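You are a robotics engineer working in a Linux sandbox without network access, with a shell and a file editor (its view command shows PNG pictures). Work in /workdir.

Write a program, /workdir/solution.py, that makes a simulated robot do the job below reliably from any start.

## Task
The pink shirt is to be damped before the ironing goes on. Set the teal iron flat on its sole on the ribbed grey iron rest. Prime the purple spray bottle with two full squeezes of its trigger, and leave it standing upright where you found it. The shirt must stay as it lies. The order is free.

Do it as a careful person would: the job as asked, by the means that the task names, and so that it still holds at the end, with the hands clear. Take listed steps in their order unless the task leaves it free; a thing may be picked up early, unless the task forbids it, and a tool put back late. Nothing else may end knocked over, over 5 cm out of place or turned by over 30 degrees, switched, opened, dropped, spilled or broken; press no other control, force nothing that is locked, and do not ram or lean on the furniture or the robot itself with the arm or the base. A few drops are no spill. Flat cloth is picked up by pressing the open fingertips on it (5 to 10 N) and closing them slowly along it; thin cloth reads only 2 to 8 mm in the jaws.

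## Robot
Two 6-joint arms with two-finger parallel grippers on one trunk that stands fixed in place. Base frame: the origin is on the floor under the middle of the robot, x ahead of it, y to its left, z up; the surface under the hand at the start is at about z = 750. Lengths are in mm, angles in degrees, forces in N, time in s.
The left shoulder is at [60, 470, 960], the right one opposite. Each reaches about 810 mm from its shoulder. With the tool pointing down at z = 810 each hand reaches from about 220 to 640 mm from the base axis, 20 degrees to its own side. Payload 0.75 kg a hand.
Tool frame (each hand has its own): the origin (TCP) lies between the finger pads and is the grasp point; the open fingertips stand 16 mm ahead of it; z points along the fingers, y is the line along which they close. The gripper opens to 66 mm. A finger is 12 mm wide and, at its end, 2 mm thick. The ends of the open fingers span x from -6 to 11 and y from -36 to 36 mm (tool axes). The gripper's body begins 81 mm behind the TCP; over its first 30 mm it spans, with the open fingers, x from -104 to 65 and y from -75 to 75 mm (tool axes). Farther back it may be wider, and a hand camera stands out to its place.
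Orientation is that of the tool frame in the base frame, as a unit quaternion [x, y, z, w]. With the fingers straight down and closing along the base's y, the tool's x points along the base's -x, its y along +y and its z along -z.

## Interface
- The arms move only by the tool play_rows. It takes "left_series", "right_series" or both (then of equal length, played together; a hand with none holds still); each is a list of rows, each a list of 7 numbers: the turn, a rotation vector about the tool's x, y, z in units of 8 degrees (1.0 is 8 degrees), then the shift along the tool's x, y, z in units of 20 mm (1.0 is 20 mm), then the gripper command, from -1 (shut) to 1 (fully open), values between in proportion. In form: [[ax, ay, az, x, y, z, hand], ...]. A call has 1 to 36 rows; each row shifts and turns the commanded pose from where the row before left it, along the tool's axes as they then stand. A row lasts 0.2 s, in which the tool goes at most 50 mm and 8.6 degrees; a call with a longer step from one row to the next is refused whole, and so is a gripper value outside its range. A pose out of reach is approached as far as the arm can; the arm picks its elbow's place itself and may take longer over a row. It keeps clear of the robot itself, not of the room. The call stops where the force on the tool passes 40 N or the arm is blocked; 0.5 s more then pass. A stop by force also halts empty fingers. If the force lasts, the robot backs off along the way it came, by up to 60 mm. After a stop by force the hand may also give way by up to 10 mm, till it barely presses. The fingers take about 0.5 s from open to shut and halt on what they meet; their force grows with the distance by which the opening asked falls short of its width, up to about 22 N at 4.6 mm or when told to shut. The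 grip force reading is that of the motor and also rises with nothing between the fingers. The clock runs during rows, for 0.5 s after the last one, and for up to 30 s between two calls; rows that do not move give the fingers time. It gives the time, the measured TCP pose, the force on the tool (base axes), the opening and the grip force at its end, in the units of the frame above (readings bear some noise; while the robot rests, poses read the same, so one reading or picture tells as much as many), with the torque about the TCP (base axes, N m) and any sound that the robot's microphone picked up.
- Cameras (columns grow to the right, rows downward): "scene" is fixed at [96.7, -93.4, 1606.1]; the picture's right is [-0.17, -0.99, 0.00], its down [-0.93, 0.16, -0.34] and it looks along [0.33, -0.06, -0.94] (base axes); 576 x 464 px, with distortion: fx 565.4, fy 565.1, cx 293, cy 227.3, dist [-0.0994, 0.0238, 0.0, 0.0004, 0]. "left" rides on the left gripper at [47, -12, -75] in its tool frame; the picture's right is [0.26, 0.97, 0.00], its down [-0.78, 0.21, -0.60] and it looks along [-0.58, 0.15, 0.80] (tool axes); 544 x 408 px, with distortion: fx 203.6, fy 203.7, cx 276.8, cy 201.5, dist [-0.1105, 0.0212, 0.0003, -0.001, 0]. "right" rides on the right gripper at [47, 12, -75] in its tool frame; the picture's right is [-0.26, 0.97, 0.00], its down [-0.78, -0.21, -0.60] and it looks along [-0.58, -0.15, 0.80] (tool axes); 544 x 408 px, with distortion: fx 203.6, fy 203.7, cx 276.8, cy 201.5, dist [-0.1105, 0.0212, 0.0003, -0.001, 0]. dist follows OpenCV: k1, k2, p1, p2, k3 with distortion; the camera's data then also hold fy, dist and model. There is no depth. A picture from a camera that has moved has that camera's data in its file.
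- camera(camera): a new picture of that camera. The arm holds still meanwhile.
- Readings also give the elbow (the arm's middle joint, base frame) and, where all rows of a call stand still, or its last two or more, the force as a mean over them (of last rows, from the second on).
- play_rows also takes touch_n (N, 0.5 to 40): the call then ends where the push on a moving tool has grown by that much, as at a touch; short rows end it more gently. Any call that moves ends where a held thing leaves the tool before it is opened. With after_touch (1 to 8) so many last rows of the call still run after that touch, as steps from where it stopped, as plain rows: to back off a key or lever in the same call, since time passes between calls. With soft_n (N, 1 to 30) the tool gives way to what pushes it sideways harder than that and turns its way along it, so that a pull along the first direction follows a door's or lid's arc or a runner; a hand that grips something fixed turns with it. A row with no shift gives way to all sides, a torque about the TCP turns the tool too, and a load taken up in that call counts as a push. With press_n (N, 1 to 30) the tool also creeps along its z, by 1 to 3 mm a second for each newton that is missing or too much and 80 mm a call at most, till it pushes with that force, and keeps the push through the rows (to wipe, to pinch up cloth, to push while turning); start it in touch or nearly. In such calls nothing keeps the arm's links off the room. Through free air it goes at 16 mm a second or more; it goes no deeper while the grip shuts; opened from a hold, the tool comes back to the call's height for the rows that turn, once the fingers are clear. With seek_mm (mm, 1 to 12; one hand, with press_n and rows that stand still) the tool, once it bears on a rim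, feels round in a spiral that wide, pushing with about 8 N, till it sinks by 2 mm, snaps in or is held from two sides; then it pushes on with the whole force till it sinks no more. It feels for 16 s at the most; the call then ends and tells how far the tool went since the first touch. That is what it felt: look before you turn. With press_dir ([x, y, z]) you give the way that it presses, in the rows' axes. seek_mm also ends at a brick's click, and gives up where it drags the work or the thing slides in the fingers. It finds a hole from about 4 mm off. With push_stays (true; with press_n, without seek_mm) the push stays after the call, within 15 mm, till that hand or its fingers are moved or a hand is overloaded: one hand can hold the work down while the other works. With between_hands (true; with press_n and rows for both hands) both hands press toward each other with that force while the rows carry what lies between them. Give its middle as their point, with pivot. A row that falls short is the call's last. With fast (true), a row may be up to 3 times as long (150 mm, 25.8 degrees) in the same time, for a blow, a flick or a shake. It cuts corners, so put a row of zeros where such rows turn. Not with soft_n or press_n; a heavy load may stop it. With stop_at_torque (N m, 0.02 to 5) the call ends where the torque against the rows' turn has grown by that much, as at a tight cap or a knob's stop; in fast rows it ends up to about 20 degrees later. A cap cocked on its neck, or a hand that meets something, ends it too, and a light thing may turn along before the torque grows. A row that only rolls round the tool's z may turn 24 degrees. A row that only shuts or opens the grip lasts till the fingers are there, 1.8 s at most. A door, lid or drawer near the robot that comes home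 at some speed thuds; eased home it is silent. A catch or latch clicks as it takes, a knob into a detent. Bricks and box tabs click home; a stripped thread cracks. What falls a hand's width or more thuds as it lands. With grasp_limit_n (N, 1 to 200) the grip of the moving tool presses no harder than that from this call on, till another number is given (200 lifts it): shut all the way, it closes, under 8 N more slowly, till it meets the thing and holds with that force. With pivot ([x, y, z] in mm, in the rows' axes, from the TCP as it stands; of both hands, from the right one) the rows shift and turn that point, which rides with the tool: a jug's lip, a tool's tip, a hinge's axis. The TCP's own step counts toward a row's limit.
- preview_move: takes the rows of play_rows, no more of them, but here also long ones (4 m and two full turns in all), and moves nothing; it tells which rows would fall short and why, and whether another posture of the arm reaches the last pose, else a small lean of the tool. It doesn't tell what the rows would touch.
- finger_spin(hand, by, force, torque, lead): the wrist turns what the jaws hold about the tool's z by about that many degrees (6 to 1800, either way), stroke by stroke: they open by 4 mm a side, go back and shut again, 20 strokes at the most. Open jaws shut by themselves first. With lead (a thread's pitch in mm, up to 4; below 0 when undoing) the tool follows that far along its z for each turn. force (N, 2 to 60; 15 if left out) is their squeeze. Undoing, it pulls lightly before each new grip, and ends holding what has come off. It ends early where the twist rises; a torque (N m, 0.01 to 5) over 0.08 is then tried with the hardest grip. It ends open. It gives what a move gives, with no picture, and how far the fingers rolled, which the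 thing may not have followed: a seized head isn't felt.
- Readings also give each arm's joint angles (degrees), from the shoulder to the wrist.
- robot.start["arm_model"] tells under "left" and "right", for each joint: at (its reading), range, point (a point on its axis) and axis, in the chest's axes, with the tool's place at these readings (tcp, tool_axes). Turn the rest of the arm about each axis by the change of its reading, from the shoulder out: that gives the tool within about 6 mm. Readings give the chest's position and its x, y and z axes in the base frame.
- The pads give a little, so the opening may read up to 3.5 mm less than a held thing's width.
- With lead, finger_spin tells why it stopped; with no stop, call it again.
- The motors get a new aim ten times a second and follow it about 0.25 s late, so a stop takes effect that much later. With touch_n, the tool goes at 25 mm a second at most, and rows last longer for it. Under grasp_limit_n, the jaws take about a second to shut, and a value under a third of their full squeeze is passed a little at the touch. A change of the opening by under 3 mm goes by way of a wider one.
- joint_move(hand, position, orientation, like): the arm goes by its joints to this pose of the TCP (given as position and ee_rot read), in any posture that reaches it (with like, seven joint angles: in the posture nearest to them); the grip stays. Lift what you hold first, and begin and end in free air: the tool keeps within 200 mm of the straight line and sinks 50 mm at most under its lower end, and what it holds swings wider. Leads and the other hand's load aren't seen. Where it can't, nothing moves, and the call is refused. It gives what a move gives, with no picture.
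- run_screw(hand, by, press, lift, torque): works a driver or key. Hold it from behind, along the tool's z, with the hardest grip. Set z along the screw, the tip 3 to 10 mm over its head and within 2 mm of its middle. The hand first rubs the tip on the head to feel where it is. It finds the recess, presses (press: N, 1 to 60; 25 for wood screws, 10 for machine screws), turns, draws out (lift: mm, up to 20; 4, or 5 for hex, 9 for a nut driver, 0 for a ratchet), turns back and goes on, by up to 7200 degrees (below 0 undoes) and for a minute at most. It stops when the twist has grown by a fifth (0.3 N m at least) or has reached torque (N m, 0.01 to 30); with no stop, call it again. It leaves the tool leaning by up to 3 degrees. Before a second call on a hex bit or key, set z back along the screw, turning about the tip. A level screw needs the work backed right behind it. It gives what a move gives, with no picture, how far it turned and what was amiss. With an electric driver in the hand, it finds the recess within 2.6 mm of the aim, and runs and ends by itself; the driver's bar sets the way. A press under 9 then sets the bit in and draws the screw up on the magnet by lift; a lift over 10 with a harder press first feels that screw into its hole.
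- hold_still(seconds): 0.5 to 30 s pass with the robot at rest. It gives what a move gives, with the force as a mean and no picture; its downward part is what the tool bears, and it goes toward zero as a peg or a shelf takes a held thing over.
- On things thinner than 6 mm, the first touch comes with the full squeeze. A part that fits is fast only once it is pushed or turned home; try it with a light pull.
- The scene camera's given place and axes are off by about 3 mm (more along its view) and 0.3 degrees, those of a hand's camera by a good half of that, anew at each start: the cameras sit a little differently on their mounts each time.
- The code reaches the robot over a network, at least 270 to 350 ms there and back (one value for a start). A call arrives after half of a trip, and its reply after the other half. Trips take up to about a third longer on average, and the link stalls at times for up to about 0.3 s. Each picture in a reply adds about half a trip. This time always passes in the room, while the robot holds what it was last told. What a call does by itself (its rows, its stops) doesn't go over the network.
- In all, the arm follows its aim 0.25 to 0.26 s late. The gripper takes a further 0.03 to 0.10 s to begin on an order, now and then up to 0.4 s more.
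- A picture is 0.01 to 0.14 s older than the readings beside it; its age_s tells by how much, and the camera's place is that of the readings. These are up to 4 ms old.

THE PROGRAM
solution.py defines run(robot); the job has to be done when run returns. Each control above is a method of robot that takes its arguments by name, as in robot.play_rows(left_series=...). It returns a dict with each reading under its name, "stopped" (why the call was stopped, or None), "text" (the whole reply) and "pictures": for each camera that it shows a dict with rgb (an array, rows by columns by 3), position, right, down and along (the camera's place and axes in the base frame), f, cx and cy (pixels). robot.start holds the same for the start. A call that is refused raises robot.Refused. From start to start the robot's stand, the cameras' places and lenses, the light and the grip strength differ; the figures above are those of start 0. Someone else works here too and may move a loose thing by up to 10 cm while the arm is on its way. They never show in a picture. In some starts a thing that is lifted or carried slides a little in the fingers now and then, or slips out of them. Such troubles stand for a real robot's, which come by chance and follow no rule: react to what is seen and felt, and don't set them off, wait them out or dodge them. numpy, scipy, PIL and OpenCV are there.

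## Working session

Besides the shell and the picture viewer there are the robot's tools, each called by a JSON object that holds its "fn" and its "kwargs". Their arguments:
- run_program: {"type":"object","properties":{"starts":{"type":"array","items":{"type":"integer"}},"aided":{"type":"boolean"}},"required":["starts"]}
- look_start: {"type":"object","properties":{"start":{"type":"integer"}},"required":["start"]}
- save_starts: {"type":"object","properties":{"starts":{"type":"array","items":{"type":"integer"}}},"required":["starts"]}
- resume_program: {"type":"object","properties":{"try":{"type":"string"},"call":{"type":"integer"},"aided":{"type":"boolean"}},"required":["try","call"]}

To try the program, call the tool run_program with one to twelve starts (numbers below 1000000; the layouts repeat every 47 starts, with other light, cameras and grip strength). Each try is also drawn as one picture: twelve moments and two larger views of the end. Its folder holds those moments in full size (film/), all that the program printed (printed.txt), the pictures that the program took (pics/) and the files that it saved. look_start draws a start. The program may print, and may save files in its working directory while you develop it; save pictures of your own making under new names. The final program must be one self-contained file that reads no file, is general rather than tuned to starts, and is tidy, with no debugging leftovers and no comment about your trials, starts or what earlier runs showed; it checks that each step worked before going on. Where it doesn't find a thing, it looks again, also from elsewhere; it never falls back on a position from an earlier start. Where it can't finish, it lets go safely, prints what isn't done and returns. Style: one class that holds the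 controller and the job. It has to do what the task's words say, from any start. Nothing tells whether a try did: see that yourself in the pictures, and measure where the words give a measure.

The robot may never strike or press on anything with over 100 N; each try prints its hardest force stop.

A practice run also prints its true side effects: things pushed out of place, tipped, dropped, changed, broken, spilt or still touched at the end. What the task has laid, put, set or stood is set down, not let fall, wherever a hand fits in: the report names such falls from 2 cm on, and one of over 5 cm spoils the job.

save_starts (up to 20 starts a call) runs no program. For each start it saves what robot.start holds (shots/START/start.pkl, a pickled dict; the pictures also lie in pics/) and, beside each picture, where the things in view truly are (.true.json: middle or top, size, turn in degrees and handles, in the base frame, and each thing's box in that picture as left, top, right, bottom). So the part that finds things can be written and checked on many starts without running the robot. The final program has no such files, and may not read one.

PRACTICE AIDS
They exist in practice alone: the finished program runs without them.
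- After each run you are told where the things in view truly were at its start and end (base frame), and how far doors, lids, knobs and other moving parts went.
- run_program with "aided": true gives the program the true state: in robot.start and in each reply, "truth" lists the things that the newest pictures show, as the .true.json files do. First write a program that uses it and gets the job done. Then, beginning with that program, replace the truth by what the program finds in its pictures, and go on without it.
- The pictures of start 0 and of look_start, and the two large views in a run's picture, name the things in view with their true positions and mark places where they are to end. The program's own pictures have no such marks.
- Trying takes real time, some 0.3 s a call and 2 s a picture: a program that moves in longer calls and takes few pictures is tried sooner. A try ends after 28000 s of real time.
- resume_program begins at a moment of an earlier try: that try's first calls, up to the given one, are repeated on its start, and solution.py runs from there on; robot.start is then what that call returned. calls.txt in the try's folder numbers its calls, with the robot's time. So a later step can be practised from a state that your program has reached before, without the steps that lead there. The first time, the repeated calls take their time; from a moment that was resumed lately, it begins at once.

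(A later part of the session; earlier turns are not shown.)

```bash
cd /workdir; ls; cat build.sh; wc -l src/*.py; cat src/head.py; cat src/job.py
```

```text
build.sh
dev
pics
runs
shots
solution.py
src
src_v1
src_v2
start0
view
#!/bin/bash
cd /workdir; cat src/head.py src/shapes.py src/geom.py src/arm.py src/job.py > dev/G.py
if [ "$1" = final ]; then cp dev/G.py solution.py; else cat dev/G.py dev/wrap.py > solution.py; fi
python -c "import ast;ast.parse(open('solution.py').read())"
   47 src/arm.py
  336 src/geom.py
   32 src/head.py
  448 src/job.py
   56 src/shapes.py
   54 src/shapes_draft.py
  973 total
"""Set the iron flat on its rest and prime the spray bottle with two squeezes of its trigger.

Things are found by fitting coloured shape models to the pictures: the scene camera tells where
they are in the room, and a hand's own camera tells where they are relative to its fingers.
Poses are 4 x 4 matrices; lengths are in mm, angles in degrees.
"""
import contextlib
import itertools

import cv2
import numpy as np
from scipy.interpolate import CubicSpline, make_interp_spline
from scipy.spatial.distance import cdist
from scipy.spatial.transform import Rotation

TABLE = 750
REST_HEIGHT = 11
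REST_REACH = np.array([125, 65])  # half its length and width
HANDLE_HEIGHT = 103
FULL_OPENING = 66
SHOULDER, ELBOW, WRIST = 1, 3, 5
FRICTION = np.array([0.15, 1.15, 0, 0.5, 0.2, 0.3, 0.2])  # by this much each joint trails its aim
LOAD_SAG = np.array([0, 1.5, 0, 0.4, 0, 0, 0])  # what the iron's weight adds
MOST_SAG = np.array([1, 3.2, 0, 2, 3, 4, 2])
WRIST_CENTRE = (0, 0, -200)
BEARING_REACH = 430  # with its wrist farther out than this, the shoulder cannot raise the iron
FINGER_BOXES = [((-5, 0, 8), (11, 4, 16)), ((-9, 1, -5), (13, 10, 8)), ((-15, 2, -22), (17, 16, -5)),
                ((-22, 3, -42), (21, 25, -22)), ((-28, 6, -81), (30, 36, -42))]
BODY_BOXES = [((-28, -69, -81), (30, 69, -62)), ((-104, -75, -200), (65, 75, -81)), ((30, -30, -110), (75, 30, -70))]
STANDING = (20, 20, 0.1, 0.1, 0.1, 10)  # the spread of the pose of a thing that stands on the table
OTHER, VAGUE, TEAL, PURPLE, WHITE, ORANGE, GREY, BLACK = range(1, 9)



class Job:
    """Drives the robot through the job. A step that goes wrong raises RuntimeError and is begun anew."""

    DOWN = turn(y=180)
    SIDE = {"left": 1, "right": -1}
    # For each thing its main colour, the spread of its pose, and the share of its edges that must be met.
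    SOUGHT = {"iron": (TEAL, (20, 20, 6, 5, 5, 10), 0.45), "bottle": (PURPLE, STANDING, 0.45),
              "rest": (GREY, STANDING, 0.25)}
    TRIES = 6
    WIDE, NARROW = 54, 44  # openings for passing the iron's handle, and for going deeper along it
    DEEPER = shift(z=10)

    def __init__(self, robot):
        self.robot = robot
        self.state = robot.start
        self.chest = frame(self.state["chest position"], np.transpose(self.state["chest axes"]))
        self.models = robot.start["arm_model"]
        self.aim = {hand: self.pose(hand) for hand in self.SIDE}
        self.sag = {hand: np.zeros(7) for hand in self.SIDE}
        self.opening = dict.fromkeys(self.SIDE, FULL_OPENING)
        self.shapes = {"iron": iron_shape(), "bottle": bottle_shape(), "rest": rest_shape()}
        self.places = {}
        self.jaws = {}
        self.clicks = 0
        self.squeezes = 0
        self.bottle_home = None

    # Moving

    def pose(self, hand):
        return frame(self.state[hand + "_position"], Rotation.from_quat(self.state[hand + "_ee_rot"]).as_matrix())

    def width(self, hand):
        return self.state[hand + "_width"]

    def joints(self, hand):
        """The joint angles that go with the measured pose."""
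        return next(self.trace(hand, [self.pose(hand)]))[0]

    def pose_at(self, hand, joints):
        return self.chest @ arm_pose(self.models[hand], joints)[0]

    def trace(self, hand, poses):
        """The joint angles at each of these poses in turn, and by how much each pose is missed."""
        joints = np.array(self.state[hand + "_joint angles"], float)
        for pose in poses:
            joints, miss = solve_joints(self.models[hand], inverse(self.chest) @ pose, joints)
            yield joints, miss

    def rows(self, hand, poses, opening):
        steps = [difference(inverse(start) @ end, np.eye(4)) for start, end in zip([self.aim[hand]] + poses, poses)]
        return [[*(step[3:] / 8).tolist(), *(step[:3] / 20).tolist(), 2 * opening / FULL_OPENING - 1] for step in steps]

    def play(self, hand, rows, aim, **options):
        self.state = self.robot.play_rows(**{hand + "_series": rows}, **options)
        self.aim[hand] = aim
        self.clicks += "click" in self.state["text"]
        if self.state["stopped"] or "out of reach" in self.state["text"]:
            self.aim[hand] = self.pose(hand)
            raise RuntimeError(self.state["stopped"] or "a pose was out of reach")

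    def go(self, hand, *targets, pace=30):
        """Move through the targets by pace mm a row, each joint's aim leading it by its sag and friction.

        The aims end in the middle of the friction, so that nothing creeps; what is missed is taken for sag.
        """
        path = [self.pose(hand)] + through([self.pose(hand), *targets], pace, min(7, pace / 2))
        joints = np.array([angles for angles, _ in self.trace(hand, path)])
        steps = np.diff(joints, axis=0)
        pushes = FRICTION * np.sign(steps) * (np.abs(steps) * len(steps) > 0.1)
        aims = [joints[0] + pushes[0], *(joints[1:] + pushes), joints[-1] + pushes[-1], joints[-1]]
        aims = through([self.aim[hand]] + [self.pose_at(hand, angles + self.sag[hand]) for angles in aims], 45, 8)
        for first in range(0, len(aims), 36):
            part = aims[first:first + 36]
            self.play(hand, self.rows(hand, part, self.opening[hand]), part[-1])
        self.sag[hand] = np.clip(self.sag[hand] + 0.8 * (joints[-1] - self.joints(hand)), -MOST_SAG, MOST_SAG)

    def settle(self, hand, target, tolerance, pace=8, tries=5):
        """Bring the measured pose to the target; tells whether it got there."""
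        for attempt in range(tries + 1):
            if np.abs(difference(target, self.pose(hand))).max() < tolerance:
                return True
            if attempt < tries:
                self.go(hand, target, pace=pace)
        return False

    def grip(self, hand, *openings, **options):
        self.opening[hand] = openings[-1]
        rows = [self.rows(hand, [self.aim[hand]], opening)[0] for opening in openings]
        self.play(hand, rows, self.aim[hand], **options)

    def parking(self, hand, x=300, y=490):
        return shift(x, y * self.SIDE[hand], TABLE + 340) @ self.DOWN

    def park(self, hand, *place):
        self.settle(hand, self.parking(hand, *place), 20, pace=35, tries=1)

    def can_follow(self, hand, route, bend):
        """Whether the arm can follow the route clear of its limits and of the robot, its elbow bent this much."""
        low, high = np.transpose(self.models[hand]["range"])
        for joints, miss in self.trace(hand, through([self.pose(hand)] + route, 120, 25)):
            inside = np.all((low == high) | (joints > low + 8) & (joints < high - 8))
            if miss > 1 or not inside or joints[ELBOW] < bend or abs(joints[WRIST]) < 12:
                return False
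        return "short" not in self.robot.preview_move(**{hand + "_series": self.rows(hand, route, FULL_OPENING)})["text"]

    # Seeing

    def look(self, camera):
        """A new picture, with a mask of what the robot itself hides in it."""
        picture = self.robot.camera(camera=camera)["pictures"][camera]
        if camera in self.SIDE:
            return hiding(picture, render(picture, finger_shape(self.width(camera)), self.pose(camera))[0] >= 0, 13)
        arms = np.zeros(picture["rgb"].shape[:2], np.uint8)
        for hand in self.SIDE:
            for points in self.arm_parts(hand):
                cv2.fillConvexPoly(arms, cv2.convexHull(project(picture, points).astype(np.int32)), 1)
        return hiding(picture, arms, 3)

    def arm_parts(self, hand):
        """The corners of boxes that hold the fingers, the gripper's body and the arm's links."""
        def corners(low, high):
            return np.array(list(itertools.product(*zip(low, high))), float)

        tool = self.pose(hand)
        for box, side in itertools.product(FINGER_BOXES, (1, -1)):
            yield carry(tool, (corners(*box) + [0, self.width(hand) / 2, 0]) * [1, side, 1])
        for box in BODY_BOXES:
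            yield carry(tool, corners(*box))
        joints = carry(self.chest, arm_pose(self.models[hand], np.array(self.state[hand + "_joint angles"]))[1])
        for ends in zip(joints, joints[1:]):
            yield np.concatenate([end + corners([-35] * 3, [35] * 3) for end in ends])

    def overviews(self):
        for place in ((300, 490), (230, 600)):
            for hand in self.SIDE:
                self.park(hand, *place)
            yield self.look("scene")
        for y, hand in itertools.product((280, 130), self.SIDE):
            self.park(hand, 300, y)
            picture = self.look(hand)
            self.park(hand)
            yield picture

    def survey(self):
        """Find the iron, the bottle and the rest, looking from one place after another."""
        known, found, self.places = self.places, {}, {}
        for picture in self.overviews():
            for name, (colour, spread, enough) in self.SOUGHT.items():
                if name not in found:
                    guesses = [known[name]] if name in known else []
                    pose, share = search(picture, self.shapes[name], colour, spread, guesses)
                    if share > enough:
                        found[name] = pose
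                if name == "iron" and name in found:
                    picture = hiding(picture, render(picture, self.shapes[name], found[name])[0] >= 0, 5)
            if len(found) == len(self.SOUGHT):
                self.places = found
                return
        raise RuntimeError("could not find the " + " and the ".join(self.SOUGHT.keys() - found.keys()))

    def spot(self, picture, name, guess, reach=40, spread=(15, 15, 15, 3, 3, 4)):
        """Where a thing is according to a hand's picture, in the terms of that hand's readings."""
        pose, share = track(picture, self.shapes[name], guess, spread, reach)
        if share < 0.5:
            raise RuntimeError(f"the {name} is not where it was expected")
        return pose

    def check_unmoved(self, *names):
        """Make sure that these things, as far as the arms leave them in sight, are still in their places."""
        picture = self.look("scene")
        for name in names:
            shape, place = self.shapes[name], self.places[name]
            pose, share = fit(picture, shape, place, STANDING)
            gone = share < self.SOUGHT[name][2] or np.linalg.norm(difference(pose, place)[:2]) > 12
            print("   unmoved", name, share, in_view(picture, shape, place), difference(pose, place))
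            if gone and in_view(picture, shape, place) > 0.3:
                raise RuntimeError(f"the {name} has been moved")

    # The iron

    def iron_is_set(self):
        iron = inverse(self.places["rest"]) @ self.places["iron"]
        x, y, _ = carry(iron, (5, 0, 0))
        return abs(x) < 20 and abs(y) < 14 and abs(iron[1, 0]) < 0.14 and tilt(iron) < 3.5

    def reach(self, hand, tool):
        """The level line from the shoulder to the wrist."""
        return (carry(tool, WRIST_CENTRE) - carry(self.chest, self.models[hand]["point"][SHOULDER]))[:2]

    def overreach(self, hand, tool):
        return max(np.linalg.norm(self.reach(hand, tool)) - BEARING_REACH, 0)

    def bearable(self, hand, tool):
        """The pose, moved outward if a stretched arm's shoulder would have to raise the load to get there."""
        while self.overreach(hand, tool) and next(self.trace(hand, [tool]))[0][SHOULDER] < self.joints(hand)[SHOULDER]:
            tool = shift(*unit(self.reach(hand, tool))) @ tool
        return tool

    def iron_ways(self, bottle):
        """Straight ways for the iron onto the middle of the rest that keep it off the bottle, shortest turn first."""
        iron, rest = self.places["iron"], self.places["rest"]
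        goals = [rest @ turn(z=yaw) @ shift(-5, 0, REST_HEIGHT) for yaw in (0, 180)]
        goals.sort(key=lambda goal: abs(difference(goal, iron)[5]) - 40 * unit(bottle.mean(0) - goal[:3, 3]) @ goal[:3, 0])
        for goal in goals:
            way = [iron] + between(iron, goal, 25, 12)
            gaps = [cdist(surface(self.shapes["iron"], pose), bottle).min() for pose in way]
            if min(gaps) > min(gaps[0] - 2, 20):
                yield way

    def plan_iron(self):
        """A hand, its grasp on the handle and the iron's way to the rest."""
        iron = self.places["iron"]
        bottle = surface(self.shapes["bottle"], self.places["bottle"])
        body = self.shapes["iron"][0].mean(1)
        body = np.r_[body[body[:, 2] < 60], HEAT_DIAL]
        grasps = [shift(-16, 0, HANDLE_HEIGHT) @ turn(x=roll) @ turn(y=pitch) @ turn(z=flip) @ self.DOWN @ shift(z=-1)
                  for roll, pitch, flip in itertools.product(range(-40, 41, 5), range(-45, 46, 5), (0, 180))]
        grasps = [grasp for grasp in grasps if hand_clearance(grasp, body, self.WIDE) > 7
                  and hand_clearance(grasp @ self.DEEPER, body, self.NARROW) > 6]
        hands = sorted(self.SIDE, key=lambda hand: -self.SIDE[hand] * self.places["rest"][1, 3])
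        ways = list(self.iron_ways(bottle))
        for (bend, margin), way, hand in itertools.product(((68, 22), (58, 18), (48, 10)), ways, hands):
            grasps.sort(key=lambda grasp: self.overreach(hand, iron @ grasp) + 150 * grasp[2, 2] - 6 * grasp[2, 0])
            for grasp in grasps:
                tools = [pose @ grasp @ self.DEEPER for pose in way]
                route = [tools[0] @ shift(z=-110), *tools, tools[-1] @ shift(z=-60)]
                if (all(hand_clearance(tool, bottle, self.WIDE) > margin
                        for tool in through([self.pose(hand)] + route, 60, 30))
                        and self.can_follow(hand, route, bend)):
                    return hand, grasp, way
        raise RuntimeError("found no way to carry the iron to its rest")

    def take_iron(self, hand, grasp):
        """Grip the handle; returns the tool's pose in the iron's axes, as the hand's camera sees it."""
        iron = self.places["iron"]
        self.opening[hand] = self.WIDE
        self.go(hand, iron @ grasp @ shift(z=-100))
        for depth, opening in ((shift(z=-45), self.WIDE), (shift(), self.WIDE), (self.DEEPER, self.NARROW)):
            iron = self.spot(self.look(hand), "iron", iron)
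            if np.linalg.norm(difference(iron, self.places["iron"])[:2]) > 30:
                raise RuntimeError("the iron has been moved")
            self.opening[hand] = opening
            self.settle(hand, iron @ grasp @ depth, 2.5, pace=12)
        self.check_unmoved("bottle", "rest")
        self.grip(hand, 36, 0, 0, grasp_limit_n=200)
        return self.check_grasp(hand, inverse(iron) @ self.pose(hand))

    def holds_iron(self, hand):
        return self.opening[hand] == 0 and 20 < self.width(hand) < 42

    def check_grasp(self, hand, grasp):
        """The grasp as it is seen now; the handle must lie well behind the fingertips."""
        if not self.holds_iron(hand):
            raise RuntimeError("the iron's handle is not between the fingers")
        iron = self.spot(self.look(hand), "iron", self.pose(hand) @ inverse(grasp), 20, (8, 8, 8, 4, 4, 4))
        handle = carry(inverse(self.pose(hand)) @ iron, [(x, 0, HANDLE_HEIGHT) for x in range(-60, 30)])
        print("      handle in tool", handle[np.abs(handle[:, 0]).argmin()], np.abs(handle[:, 0]).argmin() - 60)
        if handle[np.abs(handle[:, 0]).argmin(), 2] > 5:
            raise RuntimeError("the iron's handle has crept toward the fingertips")
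        return inverse(iron) @ self.pose(hand)

    def over_rest(self, iron, margin):
        sole = np.concatenate([np.array(IRON_BODY[1]) * [1, side, 1] for side in (1, -1)])
        return np.all(np.abs(carry(inverse(self.places["rest"]) @ iron, sole))[:, :2] < REST_REACH + margin, 1).any()

    def carry_iron(self, hand, grasp, way):
        """Take the iron along its way, low over the table.

        It slides as long as the arm is too stretched to bear it, but never into the side of the rest.
        """
        offset = shift(*difference(self.pose(hand), way[0] @ grasp)[:3])
        held = inverse(offset @ way[0]) @ self.pose(hand)
        tools = [offset @ pose @ held for pose in way]
        free = len(way) if self.over_rest(way[0], -5) else [self.over_rest(pose, 8) for pose in way].index(True)
        slid = np.argmin([self.overreach(hand, tool) for tool in tools[:max(free, 1)]])
        if slid:
            self.go(hand, *tools[1:slid + 1], pace=6)
            self.check_grasp(hand, grasp)
        self.sag[hand] = self.sag[hand] - LOAD_SAG
        for tool in tools[slid:]:
            tool = shift(z=tools[-1][2, 3] + 16 - tool[2, 3]) @ tool
            self.settle(hand, self.bearable(hand, tool), 5, pace=10, tries=2)
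            if not self.holds_iron(hand):
                raise RuntimeError("the iron slipped out of the fingers")
        self.settle(hand, self.bearable(hand, tool), 2.5, tries=2)
        self.check_grasp(hand, grasp)

    def set_down(self, hand):
        """Lower the iron until the hand falls short of its aim and no longer feels the weight."""
        above, shortfall = self.pose(hand), 0
        for _ in range(16):
            height = self.pose(hand)[2, 3] - 7
            self.go(hand, shift(z=height - above[2, 3]) @ above, pace=3)
            shortfall = max(shortfall + self.pose(hand)[2, 3] - height, 0)
            if shortfall > (8 if self.state[hand + "_contact_force"][2] > 0 else 22) or not self.holds_iron(hand):
                return

    def let_go(self, hand, unloaded_sag):
        for _ in range(3):
            with self.attempt():
                if self.holds_iron(hand):
                    self.set_down(hand)
                break
        self.sag[hand] = unloaded_sag
        with self.attempt():
            self.go(hand, self.pose(hand), pace=3)
        with self.attempt():
            self.grip(hand, 27, 32, 38, self.NARROW)

    def move_iron(self):
        hand, grasp, way = self.plan_iron()
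        unloaded_sag = None
        with self.attempt():
            grasp = self.take_iron(hand, grasp)
            unloaded_sag = self.sag[hand]
            self.carry_iron(hand, grasp, way)
        if self.opening[hand] == 0:
            self.let_go(hand, self.sag[hand] if unloaded_sag is None else unloaded_sag)
        with self.attempt():
            self.go(hand, self.pose(hand) @ inverse(self.DEEPER), pace=5)
        self.opening[hand] = self.WIDE
        self.withdraw(hand)

    def withdraw(self, hand):
        back = self.pose(hand) @ shift(z=-50)
        self.go(hand, back, pace=10)
        self.opening[hand] = FULL_OPENING
        self.go(hand, shift(z=50) @ moved(back, 0.15 * difference(self.parking(hand), back)), self.parking(hand))

    # The bottle

    @staticmethod
    def straddle(side, pitch, gap, height, lead=15):
        """The tool in the bottle's axes: one finger behind the neck, the other before the trigger."""
        return (shift(lead, 0, height) @ turn(z=-88 * side) @ turn(y=90 + pitch)) @ shift(z=-gap)

    def plan_bottle(self):
        bottle = self.places["bottle"]
        iron = surface(self.shapes["iron"], self.places["iron"])
        hands = sorted(self.SIDE, key=lambda hand: -self.SIDE[hand] * (bottle[1, 3] - self.places["iron"][1, 3]))
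        for bend, pitch, hand, side in itertools.product((55, 42), (0, 8, 16, 24, 32), hands, (1, -1)):
            route = [bottle @ self.straddle(side, pitch, gap, height) for gap, height in ((130, 230), (110, 150), (-15, 150))]
            if all(hand_clearance(tool, iron) > 12 for tool in through(route, 40, 20)) and self.can_follow(hand, route, bend):
                return hand, side, pitch
        raise RuntimeError("found no way to reach the trigger")

    def righted(self, hand, bottle):
        """Where the bottle, which may have shifted and lean on a finger, will stand once it is free."""
        step = difference(self.spot(self.look(hand), "bottle", bottle, 20, (8, 8, 3, 3, 3, 6)), bottle)
        return moved(bottle, step * [1, 1, 0, 0, 0, 1])

    def squeeze(self, hand, pulled):
        """One stroke of the trigger; the hand gives way to the pulled pose, so that the bottle's foot stays."""
        ready, clicks = self.pose(hand), self.clicks
        self.grip(hand, FULL_OPENING, grasp_limit_n=20)
        try:
            self.opening[hand] = 0
            self.go(hand, pulled, pace=6)
            self.grip(hand, 0, 0)
        finally:
            shut = self.width(hand)
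            self.squeezes += self.clicks > clicks or 44 < shut < 50
            self.opening[hand] = FULL_OPENING
            self.go(hand, ready, pace=6)
        if not 40 < shut < 52:
            raise RuntimeError("the trigger did not go home, or a finger slid off it")

    def prime_bottle(self):
        hand, side, pitch = self.plan_bottle()
        bottle = self.places["bottle"]
        if not self.squeezes:
            self.bottle_home = bottle
        offsets = []

        def target(gap, height, lead=15):
            jaws = self.jaws[hand] = np.median(offsets, 0) if offsets else np.zeros(3)
            return bottle @ self.straddle(side, pitch, gap, height, lead) @ shift(*-jaws)

        with self.attempt():
            self.go(hand, target(130, 230), target(110, 150))
            for gap, tolerance in ((65, 3), (35, 1.5), (35, 1.2), (0, 1.5), (0, 1.5)):
                picture = self.look(hand)
                if gap > 20:
                    fingers, share = fit(dict(picture, hidden=0 * picture["hidden"]), finger_shape(self.width(hand)),
                                         self.pose(hand), (1.5, 1.5, 2, 0.1, 0.1, 0.1))
                    if share > 0.4:
                        offsets.append(carry(inverse(self.pose(hand)), fingers[:3, 3]))
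                bottle = self.spot(picture, "bottle", bottle)
                self.settle(hand, target(gap, 149), tolerance, pace=6)
            while self.squeezes < 2:
                bottle = self.righted(hand, bottle)
                self.settle(hand, target(0, 161, 14), 1.2, pace=3)
                self.squeeze(hand, target(0, 161, 3))
        if carry(inverse(self.pose(hand)), carry(bottle, (0, 0, 150)))[2] < 25:
            for _ in range(2):
                with self.attempt():
                    bottle = self.righted(hand, bottle)
                with self.attempt():
                    self.settle(hand, target(0, 147, 15.5), 1.5, pace=3, tries=3)
            with self.attempt():
                self.go(hand, target(0, 147, 15.5), target(35, 147, 15.5), pace=4)
        self.withdraw(hand)

    @contextlib.contextmanager
    def attempt(self):
        """Report a step that goes wrong, and go on after it."""
        try:
            yield
        except (RuntimeError, self.robot.Refused) as trouble:
            print("Setback:", trouble)

    def undone(self):
        """What is still amiss according to the last survey."""
        if not self.places:
            yield "the things could not be found, so nothing is checked"
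        elif not self.iron_is_set():
            yield "the iron is not flat on the middle of its rest"
        if self.squeezes < 2:
            yield f"the trigger had {self.squeezes} of its 2 full squeezes"
        if self.places and self.bottle_home is not None:
            step = difference(self.places["bottle"], self.bottle_home)
            if np.linalg.norm(step[:2]) > 35 or abs(step[5]) > 25:
                yield "the bottle does not stand as it was found"

    def work(self):
        iron_tries = bottle_tries = blind_tries = 0
        while blind_tries < 2:
            with self.attempt():
                blind_tries += 1
                self.survey()
                blind_tries = 0
                if not self.iron_is_set() and iron_tries < self.TRIES:
                    iron_tries += 1
                    self.move_iron()
                elif self.squeezes < 2 and bottle_tries < self.TRIES:
                    bottle_tries += 1
                    self.prime_bottle()
                else:
                    break
        for fault in self.undone():
            print("Not done:", fault)


def run(robot):
    Job(robot).work()
```

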